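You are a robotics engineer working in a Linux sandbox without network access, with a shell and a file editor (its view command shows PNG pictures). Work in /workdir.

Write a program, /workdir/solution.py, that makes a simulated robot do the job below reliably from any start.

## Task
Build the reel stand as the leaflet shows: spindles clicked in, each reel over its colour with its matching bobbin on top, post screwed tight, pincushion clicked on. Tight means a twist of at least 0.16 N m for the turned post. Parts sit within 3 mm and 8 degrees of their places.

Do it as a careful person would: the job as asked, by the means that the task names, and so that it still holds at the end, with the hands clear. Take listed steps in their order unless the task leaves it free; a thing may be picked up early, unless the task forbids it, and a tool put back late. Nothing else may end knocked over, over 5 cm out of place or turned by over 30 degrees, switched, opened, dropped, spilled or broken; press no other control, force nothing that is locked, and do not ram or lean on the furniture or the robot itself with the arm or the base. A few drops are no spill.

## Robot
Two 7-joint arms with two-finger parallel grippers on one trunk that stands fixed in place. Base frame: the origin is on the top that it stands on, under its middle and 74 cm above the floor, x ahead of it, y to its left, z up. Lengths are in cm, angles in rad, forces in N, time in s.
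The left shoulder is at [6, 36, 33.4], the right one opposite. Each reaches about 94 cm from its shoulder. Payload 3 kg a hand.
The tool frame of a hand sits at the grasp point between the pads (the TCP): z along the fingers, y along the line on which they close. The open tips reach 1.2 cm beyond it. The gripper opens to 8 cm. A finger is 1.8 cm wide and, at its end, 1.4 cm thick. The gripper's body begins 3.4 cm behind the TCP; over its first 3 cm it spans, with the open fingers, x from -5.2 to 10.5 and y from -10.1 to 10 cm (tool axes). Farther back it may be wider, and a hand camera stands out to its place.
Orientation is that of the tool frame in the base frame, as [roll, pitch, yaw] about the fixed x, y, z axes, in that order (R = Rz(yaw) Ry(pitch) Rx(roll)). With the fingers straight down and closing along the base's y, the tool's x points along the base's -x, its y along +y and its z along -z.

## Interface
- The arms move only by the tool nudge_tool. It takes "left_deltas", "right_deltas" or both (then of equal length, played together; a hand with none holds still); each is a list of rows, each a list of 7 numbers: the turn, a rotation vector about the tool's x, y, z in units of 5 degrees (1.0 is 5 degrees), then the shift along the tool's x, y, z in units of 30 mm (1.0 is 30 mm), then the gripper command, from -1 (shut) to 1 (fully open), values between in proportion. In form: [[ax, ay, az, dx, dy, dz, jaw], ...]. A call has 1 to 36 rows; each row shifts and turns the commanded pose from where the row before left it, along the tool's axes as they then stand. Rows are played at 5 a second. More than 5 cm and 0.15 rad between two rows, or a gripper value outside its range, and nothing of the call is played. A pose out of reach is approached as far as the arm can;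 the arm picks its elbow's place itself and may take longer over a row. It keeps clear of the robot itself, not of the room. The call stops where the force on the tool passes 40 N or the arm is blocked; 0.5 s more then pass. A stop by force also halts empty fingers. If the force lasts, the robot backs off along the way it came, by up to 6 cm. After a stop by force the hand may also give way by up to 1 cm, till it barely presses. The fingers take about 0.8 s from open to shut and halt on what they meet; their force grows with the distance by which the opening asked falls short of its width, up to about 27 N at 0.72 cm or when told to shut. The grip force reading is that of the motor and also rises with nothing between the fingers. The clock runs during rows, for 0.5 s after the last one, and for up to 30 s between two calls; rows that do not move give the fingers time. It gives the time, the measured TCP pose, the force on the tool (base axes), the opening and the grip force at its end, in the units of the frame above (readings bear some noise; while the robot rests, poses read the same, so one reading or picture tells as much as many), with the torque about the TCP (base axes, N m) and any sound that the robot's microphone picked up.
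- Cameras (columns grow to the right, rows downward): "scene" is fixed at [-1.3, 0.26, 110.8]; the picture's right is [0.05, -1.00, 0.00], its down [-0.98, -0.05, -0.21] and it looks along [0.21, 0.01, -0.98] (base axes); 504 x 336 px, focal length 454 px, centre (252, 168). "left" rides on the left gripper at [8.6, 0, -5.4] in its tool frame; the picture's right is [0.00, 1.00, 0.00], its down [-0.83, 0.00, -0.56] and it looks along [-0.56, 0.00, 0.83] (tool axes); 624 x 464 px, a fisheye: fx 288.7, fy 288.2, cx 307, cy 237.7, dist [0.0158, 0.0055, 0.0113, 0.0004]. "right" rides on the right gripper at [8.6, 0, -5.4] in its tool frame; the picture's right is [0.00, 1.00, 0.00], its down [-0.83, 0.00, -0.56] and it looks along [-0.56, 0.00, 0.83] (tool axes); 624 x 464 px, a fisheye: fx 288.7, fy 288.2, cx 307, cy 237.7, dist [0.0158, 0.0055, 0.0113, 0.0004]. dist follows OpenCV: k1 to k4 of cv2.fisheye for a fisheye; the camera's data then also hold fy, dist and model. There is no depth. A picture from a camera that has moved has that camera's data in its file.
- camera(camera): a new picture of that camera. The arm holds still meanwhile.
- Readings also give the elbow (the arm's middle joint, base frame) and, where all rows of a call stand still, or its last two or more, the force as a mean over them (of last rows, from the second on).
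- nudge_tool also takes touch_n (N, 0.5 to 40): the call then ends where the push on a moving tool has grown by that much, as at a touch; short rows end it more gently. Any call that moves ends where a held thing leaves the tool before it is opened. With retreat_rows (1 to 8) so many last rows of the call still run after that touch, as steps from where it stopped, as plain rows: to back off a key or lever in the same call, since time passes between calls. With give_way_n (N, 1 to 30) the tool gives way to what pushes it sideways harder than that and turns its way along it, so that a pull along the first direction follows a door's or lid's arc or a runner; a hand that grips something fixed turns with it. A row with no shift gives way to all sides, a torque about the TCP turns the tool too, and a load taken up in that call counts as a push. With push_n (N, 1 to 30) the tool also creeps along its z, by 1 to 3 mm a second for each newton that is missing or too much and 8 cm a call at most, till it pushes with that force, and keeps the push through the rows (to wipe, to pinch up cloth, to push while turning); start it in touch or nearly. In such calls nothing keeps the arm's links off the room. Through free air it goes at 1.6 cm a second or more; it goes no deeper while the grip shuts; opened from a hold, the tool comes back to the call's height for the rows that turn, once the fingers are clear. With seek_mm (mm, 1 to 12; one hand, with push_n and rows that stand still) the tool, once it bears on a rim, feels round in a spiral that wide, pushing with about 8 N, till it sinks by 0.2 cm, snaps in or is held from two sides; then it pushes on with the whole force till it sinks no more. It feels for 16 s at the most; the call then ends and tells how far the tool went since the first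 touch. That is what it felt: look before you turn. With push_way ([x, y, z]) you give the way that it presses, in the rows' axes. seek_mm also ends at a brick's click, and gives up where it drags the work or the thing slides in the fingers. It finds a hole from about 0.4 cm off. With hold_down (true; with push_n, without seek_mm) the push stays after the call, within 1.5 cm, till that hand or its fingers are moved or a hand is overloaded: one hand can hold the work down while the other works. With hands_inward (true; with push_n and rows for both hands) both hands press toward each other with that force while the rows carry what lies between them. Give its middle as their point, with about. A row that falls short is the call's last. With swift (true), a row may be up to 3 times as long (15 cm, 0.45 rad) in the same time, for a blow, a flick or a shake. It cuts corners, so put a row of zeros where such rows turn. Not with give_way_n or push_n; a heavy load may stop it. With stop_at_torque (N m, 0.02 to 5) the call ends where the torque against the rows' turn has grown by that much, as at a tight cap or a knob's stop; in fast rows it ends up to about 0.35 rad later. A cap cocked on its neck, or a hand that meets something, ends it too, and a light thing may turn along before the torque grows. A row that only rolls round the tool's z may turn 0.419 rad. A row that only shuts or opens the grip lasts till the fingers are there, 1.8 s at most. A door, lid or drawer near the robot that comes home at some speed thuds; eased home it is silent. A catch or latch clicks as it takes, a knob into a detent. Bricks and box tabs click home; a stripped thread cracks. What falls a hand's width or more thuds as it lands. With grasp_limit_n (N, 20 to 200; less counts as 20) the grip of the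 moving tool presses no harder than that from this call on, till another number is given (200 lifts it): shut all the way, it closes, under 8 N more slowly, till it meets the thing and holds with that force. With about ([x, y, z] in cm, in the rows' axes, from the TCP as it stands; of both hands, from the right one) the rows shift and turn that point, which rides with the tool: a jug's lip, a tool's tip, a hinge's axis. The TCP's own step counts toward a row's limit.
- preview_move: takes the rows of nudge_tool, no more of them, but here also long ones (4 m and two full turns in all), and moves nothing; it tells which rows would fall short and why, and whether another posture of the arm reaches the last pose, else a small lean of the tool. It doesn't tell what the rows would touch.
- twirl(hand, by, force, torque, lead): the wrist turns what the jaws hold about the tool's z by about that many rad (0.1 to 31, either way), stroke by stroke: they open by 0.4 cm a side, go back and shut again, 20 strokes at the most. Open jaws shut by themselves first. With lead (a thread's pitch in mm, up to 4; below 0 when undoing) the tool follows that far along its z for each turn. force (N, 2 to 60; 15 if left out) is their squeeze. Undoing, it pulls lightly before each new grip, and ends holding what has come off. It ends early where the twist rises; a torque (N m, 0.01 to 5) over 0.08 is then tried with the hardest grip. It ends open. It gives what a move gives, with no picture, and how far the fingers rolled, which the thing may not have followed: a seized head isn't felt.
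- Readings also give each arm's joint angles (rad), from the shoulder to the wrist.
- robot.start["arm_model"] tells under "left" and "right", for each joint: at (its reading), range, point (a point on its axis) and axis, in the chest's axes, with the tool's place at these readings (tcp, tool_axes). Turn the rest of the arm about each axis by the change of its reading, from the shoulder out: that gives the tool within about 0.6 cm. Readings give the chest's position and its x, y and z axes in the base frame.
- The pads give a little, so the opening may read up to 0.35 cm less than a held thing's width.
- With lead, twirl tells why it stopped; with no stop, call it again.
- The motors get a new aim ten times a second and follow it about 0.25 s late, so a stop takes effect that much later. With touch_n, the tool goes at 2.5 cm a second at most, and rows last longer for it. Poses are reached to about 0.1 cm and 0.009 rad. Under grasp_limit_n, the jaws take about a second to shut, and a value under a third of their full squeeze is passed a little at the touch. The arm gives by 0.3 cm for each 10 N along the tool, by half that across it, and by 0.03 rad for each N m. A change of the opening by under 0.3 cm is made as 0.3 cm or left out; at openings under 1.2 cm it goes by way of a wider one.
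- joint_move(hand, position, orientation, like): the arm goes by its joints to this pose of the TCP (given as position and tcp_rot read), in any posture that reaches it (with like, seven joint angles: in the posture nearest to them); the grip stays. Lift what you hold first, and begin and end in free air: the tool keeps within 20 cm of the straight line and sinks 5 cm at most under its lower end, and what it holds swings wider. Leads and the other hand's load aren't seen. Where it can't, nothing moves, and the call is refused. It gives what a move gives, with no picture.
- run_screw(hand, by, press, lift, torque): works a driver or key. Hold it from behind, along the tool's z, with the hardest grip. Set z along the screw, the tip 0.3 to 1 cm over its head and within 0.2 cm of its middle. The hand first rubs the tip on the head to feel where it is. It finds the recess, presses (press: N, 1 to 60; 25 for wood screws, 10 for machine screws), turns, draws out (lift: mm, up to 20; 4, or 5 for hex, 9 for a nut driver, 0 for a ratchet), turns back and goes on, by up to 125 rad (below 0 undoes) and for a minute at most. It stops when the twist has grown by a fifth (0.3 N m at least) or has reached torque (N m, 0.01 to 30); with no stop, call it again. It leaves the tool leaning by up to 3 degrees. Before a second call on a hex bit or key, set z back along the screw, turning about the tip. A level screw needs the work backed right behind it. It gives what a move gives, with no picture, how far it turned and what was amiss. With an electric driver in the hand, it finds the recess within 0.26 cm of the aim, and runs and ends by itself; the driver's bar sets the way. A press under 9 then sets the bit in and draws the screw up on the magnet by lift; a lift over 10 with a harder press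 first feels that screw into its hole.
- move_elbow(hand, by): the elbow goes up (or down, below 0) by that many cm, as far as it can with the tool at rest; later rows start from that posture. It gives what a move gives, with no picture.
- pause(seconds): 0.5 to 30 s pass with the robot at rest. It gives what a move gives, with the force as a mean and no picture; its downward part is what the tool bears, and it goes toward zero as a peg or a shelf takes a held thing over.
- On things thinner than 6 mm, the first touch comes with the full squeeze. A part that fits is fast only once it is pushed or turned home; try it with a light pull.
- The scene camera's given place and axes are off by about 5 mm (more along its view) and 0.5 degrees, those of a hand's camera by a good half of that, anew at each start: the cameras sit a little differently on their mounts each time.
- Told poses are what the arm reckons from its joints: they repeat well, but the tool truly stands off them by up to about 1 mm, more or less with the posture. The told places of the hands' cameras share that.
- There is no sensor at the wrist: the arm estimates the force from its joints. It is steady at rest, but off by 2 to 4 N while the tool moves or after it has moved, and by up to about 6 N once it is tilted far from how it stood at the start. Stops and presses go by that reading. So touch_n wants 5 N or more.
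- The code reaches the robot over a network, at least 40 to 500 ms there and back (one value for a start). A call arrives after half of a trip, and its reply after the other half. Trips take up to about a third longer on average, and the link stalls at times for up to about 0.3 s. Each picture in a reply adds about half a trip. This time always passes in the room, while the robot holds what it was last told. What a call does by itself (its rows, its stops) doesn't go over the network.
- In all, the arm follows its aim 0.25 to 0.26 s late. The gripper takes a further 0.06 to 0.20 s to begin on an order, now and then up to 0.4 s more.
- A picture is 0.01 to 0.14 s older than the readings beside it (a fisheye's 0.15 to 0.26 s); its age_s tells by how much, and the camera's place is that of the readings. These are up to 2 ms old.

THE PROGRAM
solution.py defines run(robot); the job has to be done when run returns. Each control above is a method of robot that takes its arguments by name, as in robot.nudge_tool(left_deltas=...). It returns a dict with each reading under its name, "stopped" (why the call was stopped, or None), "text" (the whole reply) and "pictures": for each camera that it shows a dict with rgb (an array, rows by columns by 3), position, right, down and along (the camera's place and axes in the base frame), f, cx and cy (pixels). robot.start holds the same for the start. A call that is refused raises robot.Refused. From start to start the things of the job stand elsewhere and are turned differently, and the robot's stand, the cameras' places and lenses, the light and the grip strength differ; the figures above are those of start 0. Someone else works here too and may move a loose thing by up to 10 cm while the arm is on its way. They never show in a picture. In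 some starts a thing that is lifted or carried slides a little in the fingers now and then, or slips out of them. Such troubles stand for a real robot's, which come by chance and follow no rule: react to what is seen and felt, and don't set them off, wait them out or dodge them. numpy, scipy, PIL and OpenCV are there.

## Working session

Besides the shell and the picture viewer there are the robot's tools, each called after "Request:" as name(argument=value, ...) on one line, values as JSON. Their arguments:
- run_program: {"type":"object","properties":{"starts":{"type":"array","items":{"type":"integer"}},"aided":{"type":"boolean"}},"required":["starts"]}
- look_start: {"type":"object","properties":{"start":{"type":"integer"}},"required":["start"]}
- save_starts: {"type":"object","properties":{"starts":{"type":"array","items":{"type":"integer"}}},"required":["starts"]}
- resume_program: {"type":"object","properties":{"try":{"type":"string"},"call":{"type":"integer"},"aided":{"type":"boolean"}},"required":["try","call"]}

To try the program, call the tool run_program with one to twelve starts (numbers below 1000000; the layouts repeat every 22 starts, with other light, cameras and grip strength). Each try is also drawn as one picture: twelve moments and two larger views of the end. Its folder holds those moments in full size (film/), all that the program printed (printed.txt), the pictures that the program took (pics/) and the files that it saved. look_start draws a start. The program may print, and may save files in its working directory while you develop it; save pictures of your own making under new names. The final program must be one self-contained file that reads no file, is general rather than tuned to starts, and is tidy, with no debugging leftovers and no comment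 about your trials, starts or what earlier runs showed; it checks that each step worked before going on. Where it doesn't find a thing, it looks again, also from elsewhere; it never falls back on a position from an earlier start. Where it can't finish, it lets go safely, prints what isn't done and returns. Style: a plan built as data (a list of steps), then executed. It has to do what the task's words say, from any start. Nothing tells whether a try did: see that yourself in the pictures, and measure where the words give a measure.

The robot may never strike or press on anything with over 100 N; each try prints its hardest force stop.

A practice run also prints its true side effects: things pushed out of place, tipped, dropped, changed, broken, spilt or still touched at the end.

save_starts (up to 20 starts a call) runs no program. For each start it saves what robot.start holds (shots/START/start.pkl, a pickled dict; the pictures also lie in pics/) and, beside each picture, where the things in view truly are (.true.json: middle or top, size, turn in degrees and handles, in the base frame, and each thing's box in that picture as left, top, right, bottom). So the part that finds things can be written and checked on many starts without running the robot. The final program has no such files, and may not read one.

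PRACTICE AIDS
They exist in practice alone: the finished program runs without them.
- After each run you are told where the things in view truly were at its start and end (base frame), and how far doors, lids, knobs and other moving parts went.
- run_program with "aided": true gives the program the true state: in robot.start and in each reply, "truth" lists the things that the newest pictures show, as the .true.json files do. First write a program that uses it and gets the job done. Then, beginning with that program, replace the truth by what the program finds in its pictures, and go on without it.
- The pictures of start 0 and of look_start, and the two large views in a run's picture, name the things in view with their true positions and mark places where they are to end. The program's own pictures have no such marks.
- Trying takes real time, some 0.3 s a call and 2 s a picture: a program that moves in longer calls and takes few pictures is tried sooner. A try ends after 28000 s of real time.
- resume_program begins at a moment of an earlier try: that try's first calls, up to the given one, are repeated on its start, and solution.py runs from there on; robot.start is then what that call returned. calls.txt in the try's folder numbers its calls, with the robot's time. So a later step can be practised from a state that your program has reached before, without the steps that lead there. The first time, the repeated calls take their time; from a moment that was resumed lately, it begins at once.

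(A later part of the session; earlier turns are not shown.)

```bash
cd /workdir && awk '/^take post/,0' runs/022_start0/log.txt | cut -c1-230 | head -70; echo ......; tail -30 runs/022_start0/log.txt | cut -c1-230
```

```text
take post right (0, 0, 0) 1.83 room 5.74 strain 0.55
confirm post [-0.04 -0.   -0.  ] 0.67 0.75
   [629.9] r [40.17 24.22  8.57] err [-0.01  0.02 -0.02] f [-0.2 -0.9 -0.7] tz 0.15 w 4.51   
   [632.1] r [40.13 24.16  4.6 ] err [-0.05 -0.04  0.  ] f [1.3 0.  0.3] tz 0.14 w 4.51 {'touch_n': 8}  
   [633.2] r [40.13 24.16  4.61] err [0.   0.   0.01] f [1.4 0.2 0.1] tz 0.13 w 2.7   
   [634.6] r [40.21 24.2   7.06] err [ 0.08  0.04 -0.05] f [-0.1  0.4 -0.5] tz -0.04 w 2.7   
   [639.6] r [ 22.51 -10.47  10.05] err [-0.05  0.11  0.16] f [ 1.1  0.3 -0.1] tz 0.14 w 2.7   
carry 1.67 room 1.41 strain 0.64
refit base [ 0.05 -0.01  0.04] 0.9
held [-0.015 -0.     4.61 ] [-0.039 -0.032  0.02 ] [-0.009 -0.    -1.   ] 0.94
   [642.4] r [ 22.64 -10.58   8.79] err [ 0.01 -0.03  0.05] f [ 1.9 -0.2  0.4] tz 0.17 w 2.7   
   [644.2] r [ 22.6  -10.59   7.96] err [-0.03 -0.04  0.02] f [ 0.9  1.4 -0.4] tz 0.26 w 2.7 {'touch_n': 7}  
   [645.1] r [ 22.63 -10.62   7.47] err [ 0.   -0.07 -0.02] f [-0.1  0.2 -3.6] tz 0.21 w 2.7 {'touch_n': 7}  
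engaged at [ 0.   -0.07  0.43]
stroke 1.7685603200048905 1.5185603200048903
   [646.1] r [ 22.66 -10.49   7.49] err [0.03 0.13 0.02] f [-0.7 -0.7  1.3] tz 0.13 w 3.89   
   [646.9] r [ 22.62 -10.59   7.42] err [-0.01 -0.04 -0.05] f [-1.   0.8  0. ] tz 0.19 w 3.89   
   [647.9] r [ 22.61 -10.61   7.4 ] err [-0.01 -0.02 -0.02] f [-1.4  0.4  0.8] tz 0.14 w 2.75   
   [649.4] r [ 22.6  -10.59   7.45] err [-0.03 -0.04 -0.02] f [ 1.1  2.  -0.7] tz 0.12 w 2.75 {'stop_at_torque': 0.3}  
   [650.5] r [ 22.63 -10.58   7.46] err [0.03 0.01 0.01] f [ 0.6  0.3 -0.6] tz 0.09 w 3.94   
   [651.7] r [ 22.64 -10.57   7.5 ] err [ 0.01 -0.02  0.03] f [ 0.4  0.1 -0.4] tz 0.03 w 3.94   
   [652.7] r [ 22.63 -10.58   7.49] err [-0.01 -0.01 -0.01] f [ 0.8 -0.1 -0.7] tz 0.03 w 2.67   
   [654.4] r [ 22.58 -10.49   7.5 ] err [-0.05  0.06  0.03] f [-1.5 -2.7  0.9] tz 0.06 w 2.67 {'stop_at_torque': 0.3}  
   [655.4] r [ 22.64 -10.46   7.51] err [0.06 0.03 0.01] f [-2. -1.  0.] tz 0.03 w 3.86   
   [656.5] r [ 22.57 -10.59   7.45] err [-0.06 -0.04 -0.02] f [ 1.4 -0.4 -1. ] tz 0.06 w 3.86   
   [657.4] r [ 22.58 -10.58   7.46] err [0.01 0.01 0.01] f [ 1.8 -0.4 -0.4] tz 0.08 w 2.73   
   [659.0] r [ 22.61 -10.55   7.46] err [-0.02  0.   -0.01] f [-0.8 -0.6 -0.4] tz -0.01 w 2.73 {'stop_at_torque': 0.3}  
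   [660.0] r [ 22.61 -10.56   7.45] err [ 0.   -0.01 -0.01] f [-0.2 -0.8  0.1] tz -0.02 w 3.92   
   [661.0] r [ 22.7  -10.55   7.43] err [ 0.07  0.   -0.04] f [ 0.9  0.2 -0.4] tz 0.15 w 3.92   
   [661.9] r [ 22.67 -10.6    7.4 ] err [-0.03 -0.05 -0.03] f [ 0.9  0.  -0.1] tz 0.22 w 2.7   
   [663.5] r [ 22.61 -10.57   7.53] err [-0.02 -0.02  0.06] f [ 0.2 -1.2 -0.2] tz -0.01 w 2.7 {'stop_at_torque': 0.3}  
   [664.5] r [ 22.65 -10.54   7.55] err [0.04 0.03 0.02] f [ 1.1 -0.9 -0.7] tz -0.01 w 3.89   
   [665.4] r [ 22.61 -10.53   7.44] err [-0.02  0.02 -0.03] f [-1.1 -0.2  0.1] tz 0.1 w 3.89   
   [666.6] r [ 22.57 -10.54   7.42] err [-0.04 -0.01 -0.02] f [-3.8 -5.2  3.5] tz 0.07 w 2.73   
   [668.4] r [ 22.59 -10.57   7.45] err [-0.04 -0.02 -0.02] f [ 0.4 -1.3 -1.1] tz 0.01 w 2.73 {'stop_at_torque': 0.3}  
   [669.4] r [ 22.66 -10.51   7.52] err [0.07 0.06 0.07] f [-0.2  0.3 -0.6] tz 0.03 w 3.94   
   [670.4] r [ 22.66 -10.6    7.5 ] err [ 0.03 -0.05  0.03] f [-0.8  0.7  0.6] tz 0.09 w 3.94   
   [671.4] r [ 22.64 -10.6    7.51] err [-0.02  0.    0.01] f [-0.5  1.9  0. ] tz 0.07 w 2.67   
   [672.9] r [ 22.57 -10.55   7.45] err [-0.06  0.   -0.02] f [-1.1 -0.8  0.3] tz 0.04 w 2.7 {'stop_at_torque': 0.3}  
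   [674.3] r [ 22.55 -10.54   7.42] err [-0.02  0.01 -0.03] f [ 1.4 -1.   0.8] tz 0.11 w 3.89   
   [675.3] r [ 22.67 -10.49   7.49] err [0.04 0.06 0.02] f [ 1.  -0.1 -0.4] tz 0.07 w 3.89   
   [676.5] r [ 22.67 -10.53   7.44] err [ 0.   -0.04 -0.05] f [-8.3 -5.9 22.8] tz 0.06 w 2.73   
   [678.0] r [ 22.67 -10.6    7.51] err [ 0.04 -0.05  0.04] f [ 0.9 -1.3 -0.1] tz 0.03 w 2.73 {'stop_at_torque': 0.3}  
   [679.0] r [ 22.66 -10.51   7.49] err [-0.01  0.09 -0.02] f [ 0.7 -1.2 -0.2] tz 0.01 w 3.94   
   [680.0] r [ 22.61 -10.56   7.46] err [-0.02 -0.01 -0.01] f [ 0.7  0.5 -1.5] tz 0.11 w 3.94   
   [681.1] r [ 22.58 -10.57   7.47] err [-0.03 -0.01  0.01] f [ 0.4 -0.7 -0.3] tz 0.13 w 2.67   
   [682.7] r [ 22.59 -10.6    7.51] err [-0.04 -0.05  0.04] f [ 0.3 -0.4 -0.2] tz -0.05 w 2.67 {'stop_at_torque': 0.3}  
   [683.7] r [ 22.7  -10.61   7.52] err [ 0.11 -0.01  0.01] f [-0.1 -1.4  0.4] tz 0.0 w 3.86   
   [684.8] r [ 22.59 -10.48   7.48] err [-0.04  0.07  0.01] f [-0.5 -0.7 -0.9] tz 0.11 w 3.86   
   [686.0] r [ 22.56 -10.49   7.49] err [-0.03 -0.01  0.01] f [ 1.2 -1.3  0.6] tz 0.01 w 2.7   
   [687.5] r [ 22.59 -10.54   7.44] err [-0.04  0.01 -0.03] f [-1.7 -0.6  0.6] tz 0.05 w 2.7 {'stop_at_torque': 0.3}  
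   [688.5] r [ 22.68 -10.56   7.43] err [ 0.09 -0.02 -0.01] f [ 0.3 -0.8  0.2] tz -0.01 w 3.92   
   [689.5] r [ 22.63 -10.48   7.5 ] err [0.   0.07 0.03] f [-0.3 -0.2 -0.5] tz -0.01 w 3.92   
   [690.5] r [ 22.59 -10.6    7.48] err [-0.04 -0.12 -0.02] f [-4.7 -6.7 14.1] tz -0.03 w 2.67   
   [692.8] r [ 22.62 -10.51   7.51] err [-0.01  0.04  0.04] f [-0.2 -1.3 -0.2] tz 0.06 w 2.67 {'stop_at_torque': 0.3}  
   [694.5] r [ 22.62 -10.52   7.5 ] err [ 0.   -0.01 -0.01] f [ 1.3 -1.   0.8] tz 0.08 w 3.86   
   [695.5] r [ 22.59 -10.53   7.47] err [-0.04  0.02  0.  ] f [-0.1 -0.8  0.5] tz 0.11 w 3.86   
   [696.6] r [ 22.58 -10.56   7.45] err [-0.01 -0.03 -0.02] f [-2.3 -2.5  1. ] tz 0.1 w 2.7   
   [699.1] r [ 22.67 -10.55   7.39] err [ 0.04  0.   -0.08] f [-0.8  1.5  0. ] tz 0.11 w 2.73 {'stop_at_torque': 0.3}  
   [700.8] r [ 22.7  -10.47   7.48] err [0.03 0.08 0.09] f [ 0.  -0.8 -0.7] tz 0.18 w 3.92   
   [701.8] r [ 22.6  -10.65   7.46] err [-0.03 -0.1  -0.01] f [-0.1  0.2  0.5] tz -0.04 w 3.92   
   [702.9] r [ 22.57 -10.66   7.46] err [-0.03 -0.01  0.  ] f [ 1.8 -0.7  1.3] tz -0.03 w 2.67   
   [705.5] r [ 22.62 -10.58   7.49] err [-0.01 -0.03  0.02] f [ 0.4 -2.   1. ] tz 0.06 w 2.67 {'stop_at_torque': 0.3}  
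   [707.2] r [ 22.71 -10.46   7.46] err [ 0.09  0.12 -0.03] f [-0.8 -0.9 -1.3] tz 0.12 w 3.86   
   [708.2] r [ 22.62 -10.62   7.51] err [-0.01 -0.07  0.04] f [ 0.6  0.4 -0.2] tz 0.03 w 3.86   
   [709.4] r [ 22.58 -10.63   7.51] err [-0.04 -0.01  0.  ] f [ 1.6  1.6 -0.3] tz 0.08 w 2.7   
   [711.2] r [ 22.59 -10.59   7.39] err [-0.04 -0.04 -0.08] f [ 2.1  0.3 -0.5] tz 0.07 w 2.73 {'stop_at_torque': 0.3}  
   [712.2] r [ 22.61 -10.51   7.46] err [0.02 0.08 0.07] f [ 1.3  0.2 -0.8] tz 0.08 w 3.92   
   [713.1] r [ 22.7  -10.62   7.42] err [ 0.07 -0.07 -0.05] f [-1.3  0.2  0.7] tz 0.02 w 3.92   
   [714.3] r [ 22.59 -10.57   7.46] err [-0.11  0.05  0.04] f [ 1.  -1.7 -0.3] tz 0.04 w 2.65   
......
   [1500.1] r [ 22.65 -10.54   7.5 ] err [0.02 0.01 0.03] f [ 0.3 -1.8 -0.1] tz 0.16 w 0.0 {'stop_at_torque': 0.3}  
   [1501.2] r [ 22.66 -10.54   7.49] err [ 0.01  0.   -0.01] f [ 0.5 -1.8 -0.5] tz 0.16 w 3.89   
   [1502.2] r [ 22.67 -10.62   7.44] err [ 0.04 -0.07 -0.03] f [-0.2 -3.3  0. ] tz -0.03 w 3.89   
   [1503.4] r [ 22.65 -10.6    7.43] err [-0.02  0.02 -0.01] f [ 0.2 -4.1  0.8] tz 0.07 w 0.0   
   [1505.0] r [ 22.6  -10.49   7.54] err [-0.03  0.06  0.07] f [ 0.6 -0.5  1. ] tz 0.07 w 0.0 {'stop_at_torque': 0.3}  
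   [1506.1] r [ 22.6  -10.49   7.53] err [ 0.    0.   -0.01] f [ 0.8 -0.5  0.9] tz 0.06 w 3.89   
   [1507.1] r [ 22.59 -10.59   7.5 ] err [-0.04 -0.04  0.03] f [ 1.  -2.9  1.5] tz -0.01 w 3.89   
   [1508.3] r [ 22.59 -10.59   7.48] err [ 0.    0.   -0.02] f [ 0.4 -2.4  0.3] tz 0.08 w 0.0   
   [1509.8] r [ 22.66 -10.48   7.47] err [0.03 0.07 0.  ] f [ 0.5 -1.  -0.4] tz 0.19 w 0.0 {'stop_at_torque': 0.3}  
   [1511.0] r [ 22.66 -10.48   7.47] err [0. 0. 0.] f [ 0.6 -1.  -0.4] tz 0.19 w 3.89   
   [1512.0] r [ 22.63 -10.59   7.42] err [ 0.   -0.04 -0.05] f [ 0.6 -2.7  0.7] tz -0.07 w 3.89   
   [1513.2] r [ 22.63 -10.6    7.39] err [ 0.   -0.01 -0.03] f [ 0.6 -1.2  0. ] tz 0.02 w 0.0   
   [1514.7] r [ 22.65 -10.5    7.62] err [0.02 0.05 0.15] f [ 1.  -0.8 -0.2] tz 0.06 w 0.0 {'stop_at_torque': 0.3}  
   [1515.9] r [ 22.65 -10.5    7.62] err [0. 0. 0.] f [ 0.9 -0.9 -0.2] tz 0.06 w 3.89   
   [1516.9] r [ 22.66 -10.63   7.42] err [ 0.03 -0.08 -0.05] f [ 0.5 -2.7 -0.9] tz 0.01 w 3.89   
   [1518.0] r [ 22.64 -10.62   7.41] err [-0.02  0.01 -0.01] f [ 0.8 -2.5  0.3] tz 0.04 w 0.0   
   [1519.6] r [ 22.59 -10.56   7.48] err [-0.04 -0.01  0.01] f [-0.3  0.5 -0.8] tz 0.16 w 0.0 {'stop_at_torque': 0.3}  
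   [1520.8] r [ 22.59 -10.56   7.48] err [0. 0. 0.] f [-0.3  0.5 -0.5] tz 0.15 w 3.89   
   [1521.8] r [ 22.66 -10.59   7.43] err [ 0.03 -0.04 -0.04] f [ 0.3 -3.5  1. ] tz -0.03 w 3.89   
   [1522.9] r [ 22.66 -10.58   7.51] err [0.   0.01 0.08] f [ 1.7 -2.2 -0.6] tz 0.02 w 0.0   
   [1524.5] r [ 22.57 -10.47   7.43] err [-0.06  0.08 -0.04] f [-0.1 -2.4  0.1] tz 0.15 w 0.0 {'stop_at_torque': 0.3}  
   [1525.7] r [ 22.56 -10.46   7.42] err [-0.01  0.01 -0.01] f [-0.1 -2.4  0.2] tz 0.14 w 3.89   
   [1526.6] r [ 22.69 -10.6    7.47] err [ 0.06 -0.05  0.  ] f [ 0.5 -1.9  0.9] tz -0.05 w 3.89   
   [1527.8] r [ 22.65 -10.62   7.42] err [-0.04 -0.02 -0.05] f [-0.8 -1.4 -0.4] tz 0.06 w 0.0   
   [1529.4] r [ 22.66 -10.52   7.53] err [0.03 0.03 0.06] f [ 0.9 -1.3  0.4] tz 0.05 w 0.0 {'stop_at_torque': 0.3}  
   [1530.5] r [ 22.66 -10.52   7.53] err [0. 0. 0.] f [ 0.9 -1.2  0.4] tz 0.04 w 3.89   
   [1531.5] r [ 22.63 -10.6    7.45] err [ 0.   -0.05 -0.02] f [ 1.9 -3.7  0.6] tz 0.0 w 3.89   
   [1532.7] r [ 22.64 -10.61   7.42] err [ 0.01 -0.01 -0.03] f [ 0.5 -3.  -0.3] tz 0.13 w 0.0   
   [1534.2] r [ 22.63 -10.52   7.51] err [0.   0.03 0.04] f [ 0.8 -0.4 -0.2] tz 0.18 w 0.0 {'stop_at_torque': 0.3}  
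TROUBLE post screwed onto the stud the post did not get tight
```

```bash
cd /workdir && awk '/^take post/,0' runs/022_start0/log.txt | grep 'stop_at_torque' | cut -c1-200 | awk 'NR%3==0' | head -70; grep -n -i 'stopped\|thud\|heard\|crack' runs/022_start0/log.txt | tail -20 | cut -c1-250; cat runs/022_start0/printed.txt
```

```text
   [659.0] r [ 22.61 -10.55   7.46] err [-0.02  0.   -0.01] f [-0.8 -0.6 -0.4] tz -0.01 w 2.73 {'stop_at_torque': 0.3}  
   [672.9] r [ 22.57 -10.55   7.45] err [-0.06  0.   -0.02] f [-1.1 -0.8  0.3] tz 0.04 w 2.7 {'stop_at_torque': 0.3}  
   [687.5] r [ 22.59 -10.54   7.44] err [-0.04  0.01 -0.03] f [-1.7 -0.6  0.6] tz 0.05 w 2.7 {'stop_at_torque': 0.3}  
   [705.5] r [ 22.62 -10.58   7.49] err [-0.01 -0.03  0.02] f [ 0.4 -2.   1. ] tz 0.06 w 2.67 {'stop_at_torque': 0.3}  
   [720.9] r [ 22.6  -10.55   7.41] err [-0.03  0.   -0.06] f [ 0.3 -3.  -0.9] tz 0.13 w 2.73 {'stop_at_torque': 0.3}  
   [735.1] r [ 22.66 -10.62   7.44] err [ 0.03 -0.07 -0.03] f [ 1.6  0.  -0.2] tz 0.08 w 2.65 {'stop_at_torque': 0.3}  
   [749.5] r [ 22.66 -10.5    7.42] err [ 0.03  0.05 -0.05] f [ 0.3 -0.3  0.4] tz 0.07 w 2.73 {'stop_at_torque': 0.3}  
   [764.1] r [ 22.61 -10.53   7.39] err [-0.02  0.02 -0.08] f [-0.4 -0.2  0.8] tz 0.11 w 2.67 {'stop_at_torque': 0.3}  
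   [778.4] r [ 22.68 -10.6    7.48] err [ 0.05 -0.05  0.01] f [1.3 0.3 0.1] tz 0.15 w 2.7 {'stop_at_torque': 0.3}  
   [793.6] r [ 22.64 -10.57   7.42] err [ 0.01 -0.02 -0.05] f [ 0.6 -1.5  0.2] tz 0.1 w 2.65 {'stop_at_torque': 0.3}  
   [807.8] r [ 22.66 -10.56   7.46] err [ 0.03 -0.01 -0.01] f [-0.3 -2.5  0.6] tz 0.07 w 2.65 {'stop_at_torque': 0.3}  
   [824.9] r [ 22.62 -10.59   7.44] err [-0.01 -0.04 -0.03] f [-2.6 -2.1 -0.6] tz 0.0 w 2.65 {'stop_at_torque': 0.3}  
   [840.3] r [ 22.61 -10.6    7.51] err [-0.02 -0.05  0.04] f [0.2 0.1 0.5] tz 0.07 w 0.0 {'stop_at_torque': 0.3}  
   [855.3] r [ 22.64 -10.51   7.51] err [0.01 0.04 0.04] f [1.5 1.1 1.5] tz 0.08 w 0.0 {'stop_at_torque': 0.3}  
   [870.1] r [ 22.62 -10.51   7.49] err [-0.01  0.04  0.02] f [ 1.2 -0.9  0.4] tz 0.12 w 0.0 {'stop_at_torque': 0.3}  
   [884.9] r [ 22.62 -10.52   7.5 ] err [-0.01  0.03  0.03] f [-0.1 -0.3 -0.8] tz 0.08 w 0.0 {'stop_at_torque': 0.3}  
   [899.7] r [ 22.61 -10.57   7.44] err [-0.02 -0.02 -0.03] f [-0.4  1.2  1.1] tz 0.09 w 0.0 {'stop_at_torque': 0.3}  
   [914.5] r [ 22.63 -10.54   7.49] err [0.   0.01 0.02] f [ 0.7  0.4 -1.1] tz 0.09 w 0.0 {'stop_at_torque': 0.3}  
   [929.1] r [ 22.63 -10.51   7.53] err [0.   0.04 0.06] f [ 0.4 -2.  -0.4] tz 0.09 w 0.0 {'stop_at_torque': 0.3}  
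   [943.9] r [ 22.59 -10.47   7.46] err [-0.04  0.08 -0.01] f [ 0.6  0.6 -0.8] tz 0.05 w 0.0 {'stop_at_torque': 0.3}  
   [958.7] r [ 22.59 -10.55   7.48] err [-0.04  0.    0.01] f [-0.2 -0.9 -0.2] tz -0.03 w 0.0 {'stop_at_torque': 0.3}  
   [973.4] r [ 22.57 -10.53   7.49] err [-0.06  0.02  0.02] f [-0.5 -0.4  1.1] tz 0.08 w 0.0 {'stop_at_torque': 0.3}  
   [988.2] r [ 22.59 -10.5    7.5 ] err [-0.04  0.05  0.03] f [ 1.6 -1.8  1.3] tz 0.09 w 0.0 {'stop_at_torque': 0.3}  
   [1003.1] r [ 22.64 -10.5    7.49] err [0.01 0.05 0.02] f [ 2.  -0.7 -1.4] tz 0.1 w 0.0 {'stop_at_torque': 0.3}  
   [1017.8] r [ 22.61 -10.5    7.44] err [-0.02  0.05 -0.03] f [ 0.3 -1.5 -1.2] tz 0.21 w 0.0 {'stop_at_torque': 0.3}  
   [1032.6] r [ 22.63 -10.56   7.48] err [ 0.   -0.01  0.01] f [ 1.4 -0.1  0. ] tz 0.07 w 0.0 {'stop_at_torque': 0.3}  
   [1047.8] r [ 22.6  -10.49   7.56] err [-0.03  0.06  0.09] f [ 0.2 -0.4 -1.8] tz 0.05 w 0.0 {'stop_at_torque': 0.3}  
   [1062.9] r [ 22.6  -10.5    7.49] err [-0.03  0.05  0.02] f [ 0.6 -1.  -0.3] tz 0.07 w 0.0 {'stop_at_torque': 0.3}  
   [1077.7] r [ 22.58 -10.52   7.51] err [-0.05  0.03  0.04] f [1.1 0.8 0. ] tz 0.14 w 0.0 {'stop_at_torque': 0.3}  
   [1092.3] r [ 22.66 -10.56   7.5 ] err [ 0.03 -0.01  0.03] f [ 0.8 -0.4 -0.1] tz 0.08 w 0.0 {'stop_at_torque': 0.3}  
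   [1107.6] r [ 22.6  -10.53   7.53] err [-0.03  0.02  0.06] f [ 0.9 -2.6  0.4] tz 0.14 w 0.0 {'stop_at_torque': 0.3}  
   [1122.3] r [ 22.65 -10.53   7.49] err [0.02 0.02 0.02] f [ 1.1  0.3 -1.5] tz 0.09 w 0.0 {'stop_at_torque': 0.3}  
   [1137.2] r [ 22.61 -10.54   7.51] err [-0.02  0.01  0.04] f [1.7 0.1 0. ] tz 0.15 w 0.0 {'stop_at_torque': 0.3}  
   [1152.5] r [ 22.59 -10.54   7.5 ] err [-0.04  0.01  0.03] f [-0.8 -1.7  1. ] tz 0.09 w 0.0 {'stop_at_torque': 0.3}  
   [1167.2] r [ 22.65 -10.51   7.53] err [0.02 0.04 0.06] f [ 1.3 -1.5 -1.1] tz 0.07 w 0.0 {'stop_at_torque': 0.3}  
   [1182.0] r [ 22.64 -10.46   7.45] err [ 0.01  0.09 -0.02] f [0.5 0.8 0.7] tz 0.07 w 0.0 {'stop_at_torque': 0.3}  
   [1196.7] r [ 22.63 -10.54   7.5 ] err [0.   0.01 0.03] f [ 0.6 -1.4  0.9] tz 0.0 w 0.0 {'stop_at_torque': 0.3}  
   [1211.5] r [ 22.59 -10.53   7.48] err [-0.04  0.02  0.01] f [ 0.5 -0.1  0. ] tz -0.01 w 0.0 {'stop_at_torque': 0.3}  
   [1226.8] r [ 22.55 -10.5    7.46] err [-0.08  0.05 -0.01] f [ 2.6  0.  -0.7] tz 0.13 w 0.0 {'stop_at_torque': 0.3}  
   [1241.4] r [ 22.55 -10.56   7.53] err [-0.08 -0.01  0.06] f [ 1.6 -0.2  1. ] tz 0.09 w 0.0 {'stop_at_torque': 0.3}  
   [1256.6] r [ 22.62 -10.53   7.5 ] err [-0.01  0.02  0.03] f [ 1.3 -0.5 -0.7] tz 0.09 w 0.0 {'stop_at_torque': 0.3}  
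   [1271.4] r [ 22.62 -10.46   7.58] err [-0.01  0.09  0.11] f [ 0.8 -0.7  0.1] tz 0.11 w 0.0 {'stop_at_torque': 0.3}  
   [1286.0] r [ 22.6  -10.55   7.47] err [-0.03  0.    0.  ] f [ 0.2 -0.9  0.4] tz 0.1 w 0.0 {'stop_at_torque': 0.3}  
   [1301.3] r [ 22.59 -10.53   7.51] err [-0.04  0.02  0.04] f [-0.1 -0.3 -0.4] tz 0.11 w 0.0 {'stop_at_torque': 0.3}  
   [1316.0] r [ 22.59 -10.52   7.51] err [-0.04  0.03  0.04] f [ 1.3 -0.8 -0.5] tz 0.11 w 0.0 {'stop_at_torque': 0.3}  
   [1330.8] r [ 22.55 -10.52   7.5 ] err [-0.08  0.03  0.03] f [ 1.3 -0.5  0.8] tz 0.02 w 0.0 {'stop_at_torque': 0.3}  
   [1345.7] r [ 22.55 -10.53   7.54] err [-0.08  0.02  0.07] f [ 0.6 -0.6 -0.2] tz 0.16 w 0.0 {'stop_at_torque': 0.3}  
   [1360.5] r [ 22.58 -10.54   7.51] err [-0.05  0.01  0.04] f [ 0.8 -2.6 -0.1] tz 0.03 w 0.0 {'stop_at_torque': 0.3}  
   [1375.2] r [ 22.62 -10.55   7.54] err [-0.01  0.    0.07] f [ 0.9 -0.5 -1.1] tz 0.07 w 0.0 {'stop_at_torque': 0.3}  
   [1390.0] r [ 22.55 -10.53   7.42] err [-0.08  0.02 -0.05] f [ 0.5 -0.9 -0.9] tz 0.14 w 0.0 {'stop_at_torque': 0.3}  
   [1404.8] r [ 22.63 -10.49   7.45] err [ 0.    0.06 -0.02] f [ 1.  -0.3  1.3] tz 0.12 w 0.0 {'stop_at_torque': 0.3}  
   [1419.4] r [ 22.61 -10.48   7.52] err [-0.02  0.07  0.05] f [ 0.8 -0.2 -0.4] tz 0.08 w 0.0 {'stop_at_torque': 0.3}  
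   [1434.5] r [ 22.64 -10.51   7.51] err [0.01 0.04 0.04] f [ 1.8 -1.1  0.6] tz 0.09 w 0.0 {'stop_at_torque': 0.3}  
   [1449.2] r [ 22.62 -10.52   7.47] err [-0.01  0.03  0.  ] f [-0.4  0.   0.7] tz 0.05 w 0.0 {'stop_at_torque': 0.3}  
   [1464.3] r [ 22.66 -10.51   7.58] err [0.03 0.04 0.11] f [ 0.5 -0.7  0.1] tz 0.07 w 0.0 {'stop_at_torque': 0.3}  
   [1480.3] r [ 22.62 -10.54   7.51] err [-0.01  0.01  0.04] f [ 0.5 -0.7  0.7] tz 0.11 w 0.0 {'stop_at_torque': 0.3}  
   [1495.2] r [ 22.61 -10.49   7.5 ] err [-0.02  0.06  0.03] f [ 1.3 -1.4 -0.7] tz 0.07 w 0.0 {'stop_at_torque': 0.3}  
   [1509.8] r [ 22.66 -10.48   7.47] err [0.03 0.07 0.  ] f [ 0.5 -1.  -0.4] tz 0.19 w 0.0 {'stop_at_torque': 0.3}  
   [1524.5] r [ 22.57 -10.47   7.43] err [-0.06  0.08 -0.04] f [-0.1 -2.4  0.1] tz 0.15 w 0.0 {'stop_at_torque': 0.3}  
56:   [106.5] l [23.1  -2.35  9.55] err [-0.01  0.01  0.03] f [-1.6  1.3 11.8] tz 0.03 w 0.59   heard: snap
82:   [133.4] l [25.49  3.17  9.69] err [-0.03  0.01  0.02] f [-0.6  2.7  9.1] tz 0.01 w 0.57   heard: snap
106:   [160.1] l [27.87  8.63  9.61] err [0.03 0.02 0.01] f [-1.6  0.   3.3] tz -0.05 w 0.59   heard: snap
134:   [188.5] l [28.49 -4.83 12.06] err [0.   0.02 0.  ] f [-0.1  1.3 13. ] tz 0.0 w 0.59   heard: snap
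162:   [216.8] l [30.91  0.74 11.96] err [0.02 0.   0.02] f [-1.   2.5 11.9] tz -0.04 w 0.59   heard: snap
190:   [245.8] l [33.39  6.2  11.99] err [-0.04  0.02  0.03] f [-0.9  0.3 15.7] tz -0.1 w 0.59   heard: snap
post screwed onto the stud the post did not get tight
```

View /workdir/runs/022_start0/film.png

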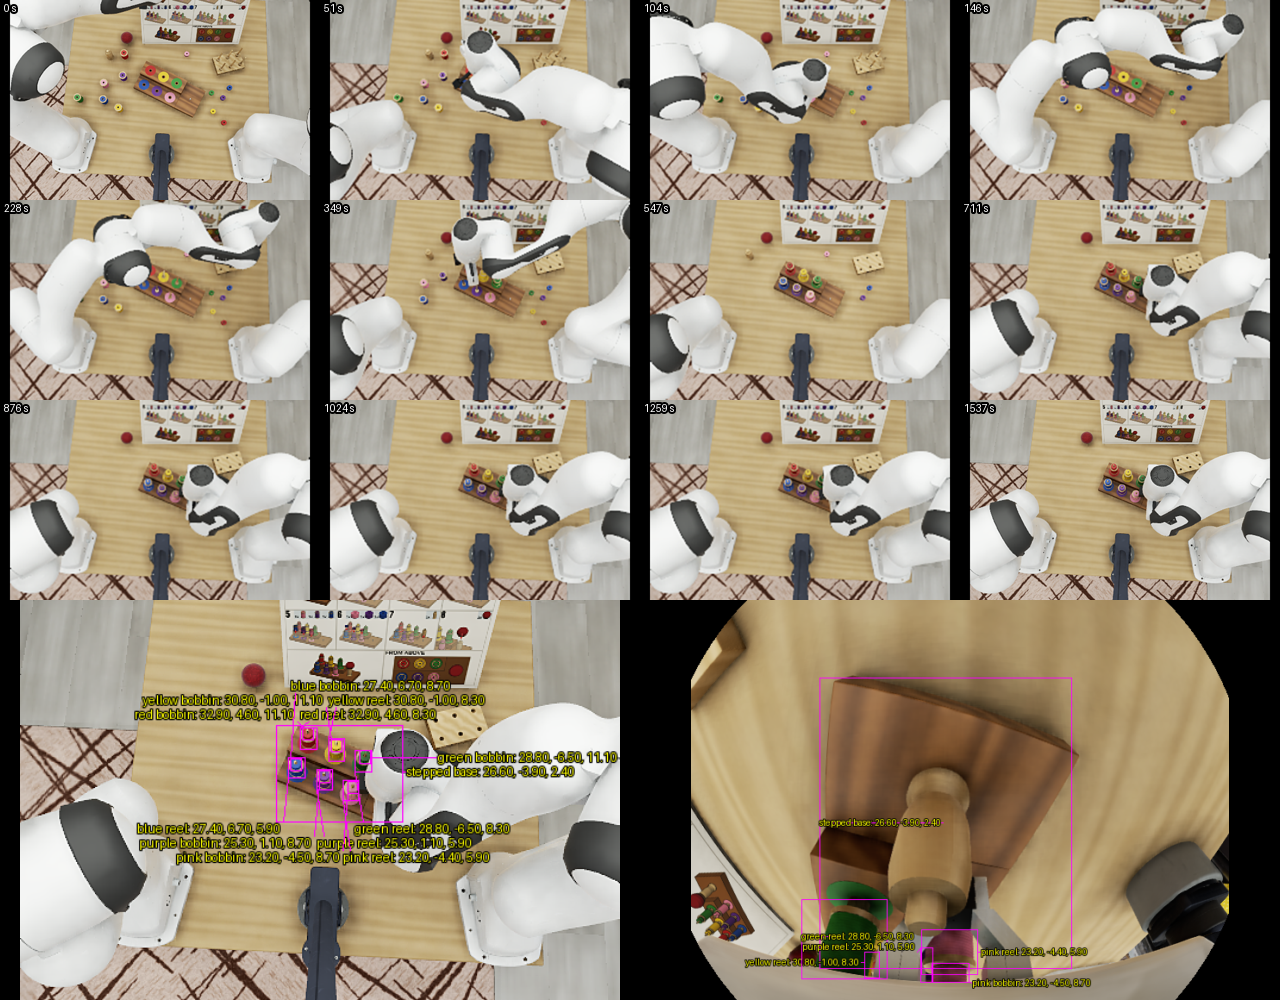

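```bash
cd /workdir && for s in 1 2 3; do echo "=== $s"; tail -32 runs/022_start$s/log.txt | cut -c1-260; done
```

```text
=== 1
carry -1.98 room 3.52 strain 0.09
refit base [-0.    0.   -0.02] 0.96
held [-0.026 -0.     8.5  ] [-0.038 -0.008  0.038] [-0.006  0.004 -1.   ] 0.86
   [135.0] l [19.12  1.18 11.28] err [-0.01  0.05  0.06] f [1.3 0.1 0.5] tz -0.01 w 0.59   
   [136.8] l [19.07  1.11 10.42] err [-0.06 -0.02  0.  ] f [ 0.  -0.1  0.8] tz -0.28 w 0.59 {'touch_n': 7}  
   [137.9] l [19.18  1.13  9.84] err [ 0.05 -0.   -0.08] f [-0.7  0.2  1.2] tz -0.18 w 0.59 {'touch_n': 7}  
engaged at [ 0.05 -0.    0.32]
   [138.8] l [19.15  1.11  9.75] err [-0.03 -0.02  0.03] f [ 0.6 -0.6  1.1] tz -0.3 w 0.59   
   [139.6] l [19.16  1.1   9.64] err [ 0.01 -0.01  0.01] f [ 0.5 -0.7  0.9] tz -0.27 w 0.59   
   [140.4] l [19.17  1.07  9.63] err [ 0.01 -0.03  0.11] f [0.  0.5 4.3] tz -0.24 w 0.59   
   [141.3] l [19.21  1.03  9.62] err [ 0.04 -0.04  0.11] f [-0.1  2.6  9. ] tz -0.24 w 0.59   
   [142.1] l [19.18  1.06  9.54] err [-0.03  0.03  0.04] f [ 0.3  1.6 11.9] tz -0.28 w 0.59   heard: snap
snap at [ 0.05 -0.07  0.02]
   [144.0] l [19.18  1.07  9.54] err [0.   0.01 0.  ] f [ 0.6 -0.6 -0.5] tz -0.28 w 1.79   
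   [145.4] l [19.09  1.12 13.43] err [-0.09  0.05 -0.21] f [-0.1  0.4 -1.1] tz 0.08 w 1.79   
refit base [-0.   -0.01  0.01] 0.95
DONE spindle in the purple socket [-0.01 -0.01 -0.05] 0.82
   [149.7] l [ 33.7  -26.44  13.01] err [0.08 0.02 0.21] f [-0.2  0.3 -0.2] tz 0.11 w 2.3   
take spindle left (0, 0, 0) -2.2 room 1.33 strain 0.51
refit rack [-0.01 -0.04 -0.  ] 0.85
   [152.0] l [ 33.63 -26.5   12.29] err [0.   0.01 0.03] f [-0.2  1.   0.8] tz 0.15 w 2.3   
   [153.9] l [ 33.64 -26.55   9.2 ] err [ 0.01 -0.04  0.  ] f [-0.4 -0.1  0.7] tz -0.15 w 2.3 {'touch_n': 8}  
   [155.1] l [ 33.63 -26.49   9.25] err [-0.01  0.06  0.05] f [ 0.4 -0.3  0.2] tz -0.07 w 0.59   
   [156.6] l [ 33.63 -26.48  11.7 ] err [ 0.    0.01 -0.05] f [ 1.3 -0.5 -1.6] tz 0.12 w 0.59   
   [160.6] l [19.35  7.07 12.7 ] err [ 0.03 -0.03  0.12] f [-0.3  1.1  0. ] tz -0.2 w 0.59   
carry -2.0 room 3.68 strain 0.5
refit base [0.03 0.04 0.04] 0.96
held [0.027 0.    8.65 ] [ 0.067  0.022 -0.001] [-0.015  0.001 -1.   ] 0.91
   [163.7] l [19.3   7.17 11.42] err [-0.04  0.05 -0.  ] f [0.5 1.  1. ] tz -0.09 w 0.59   
   [165.3] l [19.33  7.15 11.05] err [-0.01  0.03  0.43] f [-0.8  0.6 -0.7] tz 0.04 w 0.59 {'touch_n': 7} stopped in row 5 (left hand): the force on the tool changed by as much as was asked; the c 
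engaged at [-0.01  0.03  1.33]
TROUBLE spindle in the blue socket the spindle did not slip into place
=== 2
   [307.5] l [ 40.21 -31.1    9.19] err [-0.09 -0.05 -0.01] f [ 1.3  0.5 -1.3] tz 0.18 w 2.29 {'touch_n': 8}  
   [309.1] l [ 40.3  -31.06   9.17] err [ 0.09  0.04 -0.02] f [ 0.2  1.  -0.4] tz 0.2 w 0.58   
   [310.9] l [ 40.27 -31.01  11.6 ] err [-0.03  0.05 -0.07] f [ 0.2 -0.2 -1.6] tz 0.02 w 0.58   
   [315.8] l [31.36 10.05 14.75] err [ 0.05  0.06 -0.1 ] f [ 0.   0.5 -1.6] tz 0.04 w 0.58   
carry -1.6 room 3.29 strain 0.15
refit base [0.02 0.03 0.03] 0.93
held [-0.031 -0.     8.57 ] [-0.084  0.018  0.002] [ 0.006 -0.002 -1.   ] 0.92
   [319.7] l [31.37 10.01 13.68] err [ 0.04 -0.03  0.01] f [-0.2  0.  -1.5] tz -0.03 w 0.58   
   [321.9] l [31.33 10.   12.89] err [ 0.   -0.04  0.02] f [ 1.   2.2 -0.4] tz -0.1 w 0.58 {'touch_n': 7}  
   [323.2] l [31.32 10.06 12.39] err [-0.01  0.02  0.02] f [ 0.7  0.2 -0.6] tz 0.04 w 0.58 {'touch_n': 7}  
engaged at [-0.01  0.02  0.42]
   [324.4] l [31.33 10.06 12.25] err [ 0.01  0.   -0.02] f [ 1.3 -0.1 -1.7] tz 0.07 w 0.58   
   [325.6] l [31.34 10.05 12.16] err [ 0.01 -0.01  0.03] f [ 0.6  1.  -1.6] tz 0.08 w 0.58   
   [326.7] l [31.34 10.06 12.06] err [0.   0.01 0.02] f [-0.5  0.  -1.2] tz 0.07 w 0.58   
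   [328.0] l [31.35 10.04 12.04] err [ 0.01 -0.02  0.1 ] f [-2.2  0.8  7.1] tz 0.12 w 0.58   
   [329.2] l [31.42 10.03 12.03] err [ 0.07 -0.01  0.11] f [-2.1  1.3 13.2] tz 0.02 w 0.58   
   [330.3] l [31.41 10.   12.03] err [-0.01 -0.03  0.12] f [-0.9 -0.1 12.8] tz -0.06 w 0.58   
   [331.4] l [31.42  9.98 11.91] err [ 0.01 -0.02  0.  ] f [-2.1  0.8 13.4] tz -0.1 w 0.58   heard: snap
snap at [ 0.09 -0.06 -0.06]
   [334.0] l [31.37  9.99 11.91] err [-0.05  0.01  0.  ] f [ 0.4 -1.2 -2.2] tz -0.09 w 1.77   
   [335.8] l [31.36 10.09 15.61] err [-0.01  0.1  -0.33] f [ 0.   0.6 -2.9] tz -0.06 w 1.77   
refit base [-0.   -0.01  0.02] 0.91
DONE spindle in the red socket [-0.    0.04  0.04] 0.9
   [342.9] l [40.1  52.04 41.97] err [ 0.1   0.04 -0.03] f [ 0.7 -0.3 -1.9] tz 0.22 w 1.77   
   [351.2] r [22.59 36.12  7.2 ] err [0.18 0.12 0.1 ] f [-1.9 -0.5 -0.3] tz -0.13 w 4.61   
take green reel right (0.3, 0, 0) -3.14 room 1.67 strain 0.82
confirm green reel [-0.09  0.01  0.  ] 0.75 0.91
   [354.6] r [22.28 35.98  6.53] err [-0.04 -0.03 -0.02] f [-1.4 -2.4 -1.3] tz 0.05 w 4.61   
   [356.7] r [22.32 36.03  3.57] err [-0.    0.02  0.07] f [-1.3 -1.  -2.5] tz 0.12 w 4.61 {'touch_n': 8}  
   [358.7] r [22.39 36.03  3.53] err [ 0.07  0.   -0.04] f [-3.6  0.8 -0.7] tz 0.11 w 3.04   
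   [360.4] r [22.38 36.02  6.01] err [-0.01 -0.01 -0.02] f [-1.6 -0.9 -3.6] tz -0.1 w 3.04   
TROUBLE green reel on its spindle there is no free spot for the green reel
=== 3
confirm yellow bobbin [ 0.07  0.3  -0.  ] 0.86 0.69
   [539.3] l [ 23.53 -30.54   3.18] err [-0.04  0.01 -0.04] f [0.9 0.3 1. ] tz 0.02 w 3.81   
   [541.0] l [ 23.57 -30.62   1.58] err [ 0.   -0.07  0.05] f [ 1.1 -0.4  1.8] tz -0.04 w 3.81 {'touch_n': 8}  
   [542.6] l [ 23.58 -30.62   1.59] err [0.01 0.   0.01] f [ 1.1 -0.4  1.8] tz -0.02 w 1.98   
   [544.5] l [ 23.62 -30.58   4.12] err [0.04 0.04 0.03] f [ 0.3  0.7 -0.1] tz -0.22 w 1.98   
   [548.6] l [ 16.03 -16.01   3.06] err [ 0.03  0.04 -0.03] f [ 1.1 -0.4  1.2] tz -0.07 w 1.98   
carry -1.7 room 1.82 strain 0.0
   [550.2] l [ 15.94 -16.1    2.19] err [-0.06 -0.05 -0.  ] f [ 1.1 -0.4  1.3] tz 0.04 w 1.98   
   [553.0] l [ 16.03 -16.     1.61] err [0.03 0.05 0.02] f [-1.  -1.6  2.8] tz 0.13 w 1.98 {'touch_n': 6}  
   [554.4] l [ 16.01 -15.97   1.5 ] err [-0.02  0.03 -0.11] f [-0.7 -0.9  1.1] tz 0.12 w 3.19   
   [556.8] l [ 16.03 -15.98   4.62] err [ 0.02 -0.01  0.12] f [1.  0.1 0.9] tz -0.23 w 3.19   
   [560.6] l [ 15.98 -15.99   3.74] err [-0.02  0.01 -0.06] f [ 1.6  0.2 -0.5] tz -0.12 w 3.78   
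take yellow bobbin left (0, 0, 0) -2.23 room 3.65 strain 0.5
confirm yellow bobbin [ 0.01 -0.08 -0.  ] 0.89 0.88
   [564.1] l [ 16.07 -16.08   3.16] err [ 0.06 -0.    0.02] f [2.4 0.2 1. ] tz 0.01 w 3.78   
   [565.9] l [ 15.97 -16.09   1.37] err [-0.04 -0.01 -0.03] f [1.  0.4 0.5] tz -0.16 w 3.78 {'touch_n': 8}  
   [567.5] l [ 15.98 -16.08   1.4 ] err [0.01 0.01 0.03] f [ 1.  -0.1  1. ] tz -0.09 w 1.98   
   [569.4] l [ 15.98 -16.06   3.87] err [ 0.    0.02 -0.03] f [1.  0.5 0.3] tz -0.13 w 1.98   
   [573.3] l [27.58  4.64 15.79] err [ 0.17  0.01 -0.09] f [ 1.7 -0.2 -0.6] tz -0.08 w 1.98   
carry -1.74 room 2.73 strain 0.04
refit base [0.   0.01 0.04] 0.75
held [0.012 0.    1.4  ] [-0.076 -0.024  0.091] [-0.001  0.007 -1.   ] 0.89
   [577.6] l [27.37  4.61 14.72] err [-0.05 -0.03 -0.01] f [1.1 0.6 0.3] tz 0.11 w 1.98   
   [579.8] l [27.43  4.71 13.89] err [ 0.01  0.07 -0.04] f [0.4 0.4 0.5] tz 0.02 w 1.98 {'touch_n': 7}  
   [581.8] l [27.41  4.66 12.13] err [-0.01  0.02  0.1 ] f [ 0.8 -0.2  1.8] tz -0.05 w 1.98 {'touch_n': 7}  
engaged at [-0.01  0.02  0.2 ]
   [583.2] l [27.4   4.66 12.13] err [-0.01  0.    0.  ] f [ 0.8 -0.1  1.8] tz -0.04 w 3.17   
   [584.8] l [27.45  4.63 15.13] err [ 0.05 -0.03  0.  ] f [ 0.8 -0.3  0.1] tz -0.12 w 3.17   
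refit base [0.   0.01 0.03] 0.73
DONE yellow bobbin on its spindle [-0.01 -0.01 -0.01] 0.86
   [606.5] l [ 23.43 -35.44  18.1 ] err [-0.    0.01 14.3 ] f [ 0.7 -0.6  0.1] tz -0.2 w 3.76   
TROUBLE red bobbin on its spindle the left arm did not get where it was sent
```

```bash
cd /workdir && cat dev/off.py; cat dev/sheet.py; ls data; ls runs/022_start1/pics | tail; tail -5 runs/022_start3/calls.txt | cut -c1-400; nproc; free -g
```

```text
"""offline helpers: load saved pictures as Views"""
import glob,json,os,sys,time,pickle
import numpy as np, cv2
sys.path.insert(0,'/workdir/dev')
np.set_printoptions(precision=3,suppress=True,linewidth=200)
for _f in sorted(glob.glob('/workdir/dev/src/*.py')): exec(compile(open(_f).read(),_f,'exec'))
from cam import hcat,vcat,ticks
CAM=Pose(np.array([8.6,0,-5.4]),np.array([[0,1,0],[-0.8268,0,-0.5625],[-0.5625,0,0.8268]]).T)
def load(f,opening=8.0):
    d=json.load(open(f[:-4]+'.json')); d['rgb']=cv2.imread(f)[:,:,::-1].copy()
    told=Pose(np.array(d['position']),np.array([d['right'],d['down'],d['along']]).T)
    v=View(d,told*CAM.inverse(),opening); v.file=f; return v
def views(s,side): return [load(f) for f in sorted(glob.glob(f'/workdir/data/s{s}/*{side}.png'))[1:]]
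def truth(s):
    T={}
    for c in ['scene','left','right']:
        for t in json.load(open(f'/workdir/shots/{s%22}/pics/000_{c}.true.json'))['things']: T[(t['name'],tuple(t['centre']))]=t
    return list(T.values())
def true_base(s):
    b=[t for t in truth(s) if t['name']=='stepped base'][0]; return standing(*b['centre'][:2],0,np.radians(b['yaw']))
def draw(v,sets,k=2,crop=None,pad=25):
    im=cv2.resize(np.clip(v.rgb,0,255).astype(np.uint8)[:,:,::-1],None,fx=k,fy=k,interpolation=cv2.INTER_CUBIC); al=[]
    for P,c in sets:
        uv=v.project(P) if np.shape(P)[-1]==3 else P; al.append(uv)
        for p in uv: cv2.circle(im,tuple(np.round((p+.5)*k-.5).astype(int)),0 if k<3 else 1,c,-1 if k>=3 else 2)
    if crop:
        al=np.vstack(al); lo=np.maximum((al.min(0)-pad)*k,0).astype(int); hi=((al.max(0)+pad)*k).astype(int); im=im[lo[1]:hi[1],lo[0]:hi[0]]
    return im[::-1,::-1].copy()
def plane(v,o,u,w,ur,vr,res):
    a=np.arange(ur[0],ur[1],res); b=np.arange(vr[1],vr[0],-res)
    P=np.asarray(o,float)+a[None,:,None]*np.asarray(u,float)+b[:,None,None]*np.asarray(w,float)
    return np.clip(v.sample(v.project(P)),0,255).astype(np.uint8)[:,:,::-1].copy()
STARTS=[4,9,14,6,19,20,15,1]
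import sys,cv2,numpy as np
# sheet.py out cols scale files...
out,cols,sc=sys.argv[1],int(sys.argv[2]),float(sys.argv[3])
ims=[]
for f in sys.argv[4:]:
    im=cv2.imread(f)
    if 'scene' not in f and 'film' not in f: im=im[::-1,::-1]
    im=cv2.resize(im,(int(624*sc),int(464*sc)),interpolation=cv2.INTER_CUBIC if sc>1 else cv2.INTER_AREA)
    cv2.putText(im,f.split('/')[-1][:-4],(3,14),0,0.5,(0,255,255),1)
    ims.append(im)
while len(ims)%cols: ims.append(ims[0]*0)
cv2.imwrite(out,np.vstack([np.hstack(ims[i:i+cols]) for i in range(0,len(ims),cols)]))
r010
r011
r014
s1
s14
s15
s19
s20
s4
s6
s9
135_left.json
135_left.png
140_left.json
140_left.png
149_left.json
149_left.png
154_left.json
154_left.png
156_right.json
156_right.png
373 606.5 s nudge_tool
374 608.0 s pause
375 608.5 s camera
376 610.2 s pause
377 610.7 s camera
2
               total        used        free      shared  buff/cache   available
Mem:               3           0           3           0           0           3
Swap:              0           0           0
```

```bash
cd /workdir && mkdir -p data/r022 && for s in 0 1 2 3; do mkdir -p data/r022/s$s; cp -r runs/022_start$s/pics runs/022_start$s/log.txt runs/022_start$s/calls.txt data/r022/s$s/; done; tail -22 runs/022_start3/calls.txt | cut -c1-200
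cat > solution.py <<'EOF'
def run(robot):
    print(robot.start['text'][:3000])
    for dz in (1,2,4):
        print(robot.preview_move(left_deltas=[[0,0,0,0,0,dz,0]])['text'])
    print(robot.start['arm_model']['left'] if 'arm_model' in robot.start else list(robot.start))
EOF
```

```text
356 593.9 s preview_move
357 594.5 s preview_move
358 595.0 s preview_move
359 595.5 s preview_move
360 596.0 s preview_move
361 596.5 s preview_move
362 597.0 s preview_move
363 597.5 s preview_move
364 598.1 s preview_move
365 598.6 s preview_move
366 599.1 s preview_move
367 599.6 s preview_move
368 600.2 s preview_move
369 600.7 s preview_move
370 601.2 s preview_move
371 601.7 s preview_move
372 602.2 s preview_move
373 606.5 s nudge_tool
374 608.0 s pause
375 608.5 s camera
376 610.2 s pause
377 610.7 s camera
```

Request:
resume_program(try="022_start3", call=373, aided=true)

```text
start 3: the program ran to its end; ended at 608 s after 3 calls; force stops 0; side effects: none; picture: runs/023_start3/film.png
truly, at the start (base frame, cm): stepped base middle [26.2, -0.4, 2.4], turned -70.0 degrees; red reel middle [33.9, 24.4, 2.3], turned 159.0 degrees; red bobbin middle [23.5, -35.3, 0.6], turned -164.0 degrees; yellow reel middle [20.2, 21.2, 2.3], turned 174.0 degrees; yellow bobbin middle [23.5, -30.8, 0.6], turned -179.0 degrees; green reel middle [19.8, 30.5, 2.3], turned 147.0 degrees; green bobbin middle [21.3, -20.9, 0.6], turned -154.0 degrees; blue reel middle [34.8, 32.4, 2.3], turned 169.0 degrees; blue bobbin middle [25.8, -18.2, 0.6], turned 160.0 degrees; purple reel middle [40.4, 13.3, 2.3], turned 161.0 degrees; purple bobbin middle [14.5, -23.9, 0.6], turned 169.0 degrees; pink reel middle [26.6, 23.0, 2.3], turned -178.0 degrees; pink bobbin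 middle [25.8, -25.0, 0.6], turned 151.0 degrees; spindle middle [37.2, -21.8, 5.4], turned 169.0 degrees; spindle middle [36.4, -26.0, 5.4], turned 169.0 degrees; spindle middle [35.6, -30.1, 5.4], turned 169.0 degrees
truly, at the end (base frame, cm): stepped base middle [26.1, -0.3, 2.4], turned -70.0 degrees; red bobbin middle [23.5, -35.3, 0.6], turned -164.0 degrees; green reel middle [29.5, -1.0, 8.3], turned 77.0 degrees; blue reel middle [34.8, 32.4, 2.3], turned 169.0 degrees; purple reel middle [40.4, 13.3, 2.3], turned 161.0 degrees; purple bobbin middle [14.5, -23.9, 0.6], turned 169.0 degrees; pink bobbin middle [25.8, -25.0, 0.6], turned 151.0 degrees; spindle middle [23.9, -3.0, 5.8], turned -155.0 degrees; spindle middle [21.8, 2.6, 5.8], turned -156.0 degrees; spindle middle [29.5, -1.0, 8.2], turned 170.0 degrees; spindle middle [27.5, 4.7, 8.2], turned 180.0 degrees; spindle middle [25.4, 10.3, 8.2], turned 180.0 degrees; turned post middle [41.3, 19.4, 3.5], turned -154.0 degrees; pincushion middle [43.8, 28.9, 2.2], turned -147.0 degrees; spindle holder middle [38.4, -26.3, 1.0], turned -101.0 degrees; leaflet middle [56.7, -6.2, 13.3], turned -84.0 degrees
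t: 606.5
left_position: [23.43, -35.44, 18.07]
left_tcp_rot: [-3.141, 0.307, -0.265]
left_contact_force: [0.7, -0.6, 0.1]
left_wrist_torque: [0.09, -0.14, -0.2]
left_gripper_width: 3.76
left_grip_force: 0.0
left_joint angles: [0.799, 1.054, 0.833, 1.094, -0.438, 1.368, -1.923]
left_elbow: [22.71, 10.11, 44.21]
left hand out of reach, approached as far as the arm can: row 16 (row 16: the arm would meet the other arm; short by 3.1 cm and 0.0 rad)
right_position: [40.02, -51.88, 42.1]
right_tcp_rot: [-3.14, 0.0, -3.138]
right_contact_force: [1.1, 0.6, -1.7]
right_wrist_torque: [-0.08, 0.04, 0.09]
right_gripper_width: 4.16
right_grip_force: 0.0
right_joint angles: [-0.641, -0.593, 0.166, 2.403, 0.094, 1.325, -0.529]
right_elbow: [-1.89, -28.4, 64.19]
left joints allow a turn about the tool's z of: [1.745, 0.0]
chest position: [-0.0, -0.0, 33.39]
chest axes: [[1.0, 0.0, 0.0], [0.0, 1.0, 0.0], [0.0, 0.0, 1.0]]
every row is in reach
left hand would fall short: row 1 (row 1: the arm would meet the other arm; short by 2.0 cm and 0.0 rad; no clear posture reaches the last pose from here; it does with the tool turned by [-0.244, 0.07, 0.07] rad about the base axes)
left hand would fall short: row 1 (row 1: the arm would meet the other arm; short by 8.0 cm and 0.0 rad; no clear posture reaches the last pose from here; it does with the tool turned by [-0.244, 0.07, 0.07] rad about the base axes)
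{'at': [0.49532, 0.42202, -0.02007, 1.55073, 0.00803, 1.17042, 0.47316], 'range': [[-2.86234, 2.86234], [-1.72788, 1.72788], [-2.86234, 2.86234], [0.10472, 3.03687], [-2.86234, 2.86234], [-0.57596, 3.12414], [-3.64774, 2.07694]], 'point': [[6.0, 36.0, 0.0], [6.0, 36.0, 0.0], [17.39, 29.85, 28.83], [24.09, 26.42, 25.45], [58.38, 8.77, 18.03], [58.38, 8.77, 18.03], [66.2, 4.77, 7.31]], 'axis': [[0.0, 0.0, -1.0], [0.4752, 0.8799, 0.0], [-0.3603, 0.1946, -0.9123], [0.459, 0.8884, 0.0083], [-0.8191, 0.4196, 0.3911], [0.4562, 0.8899, 0.0009], [0.0009, -0.0015, 1.0]], 'slides': [False, False, False, False, False, False, False], 'tcp': [66.19, 4.79, -2.69], 'tool_axes': [[-1.0, 0.0005, 0.0009], [0.0005, 1.0, 0.0015], [-0.0009, 0.0015, -1.0]]}
```

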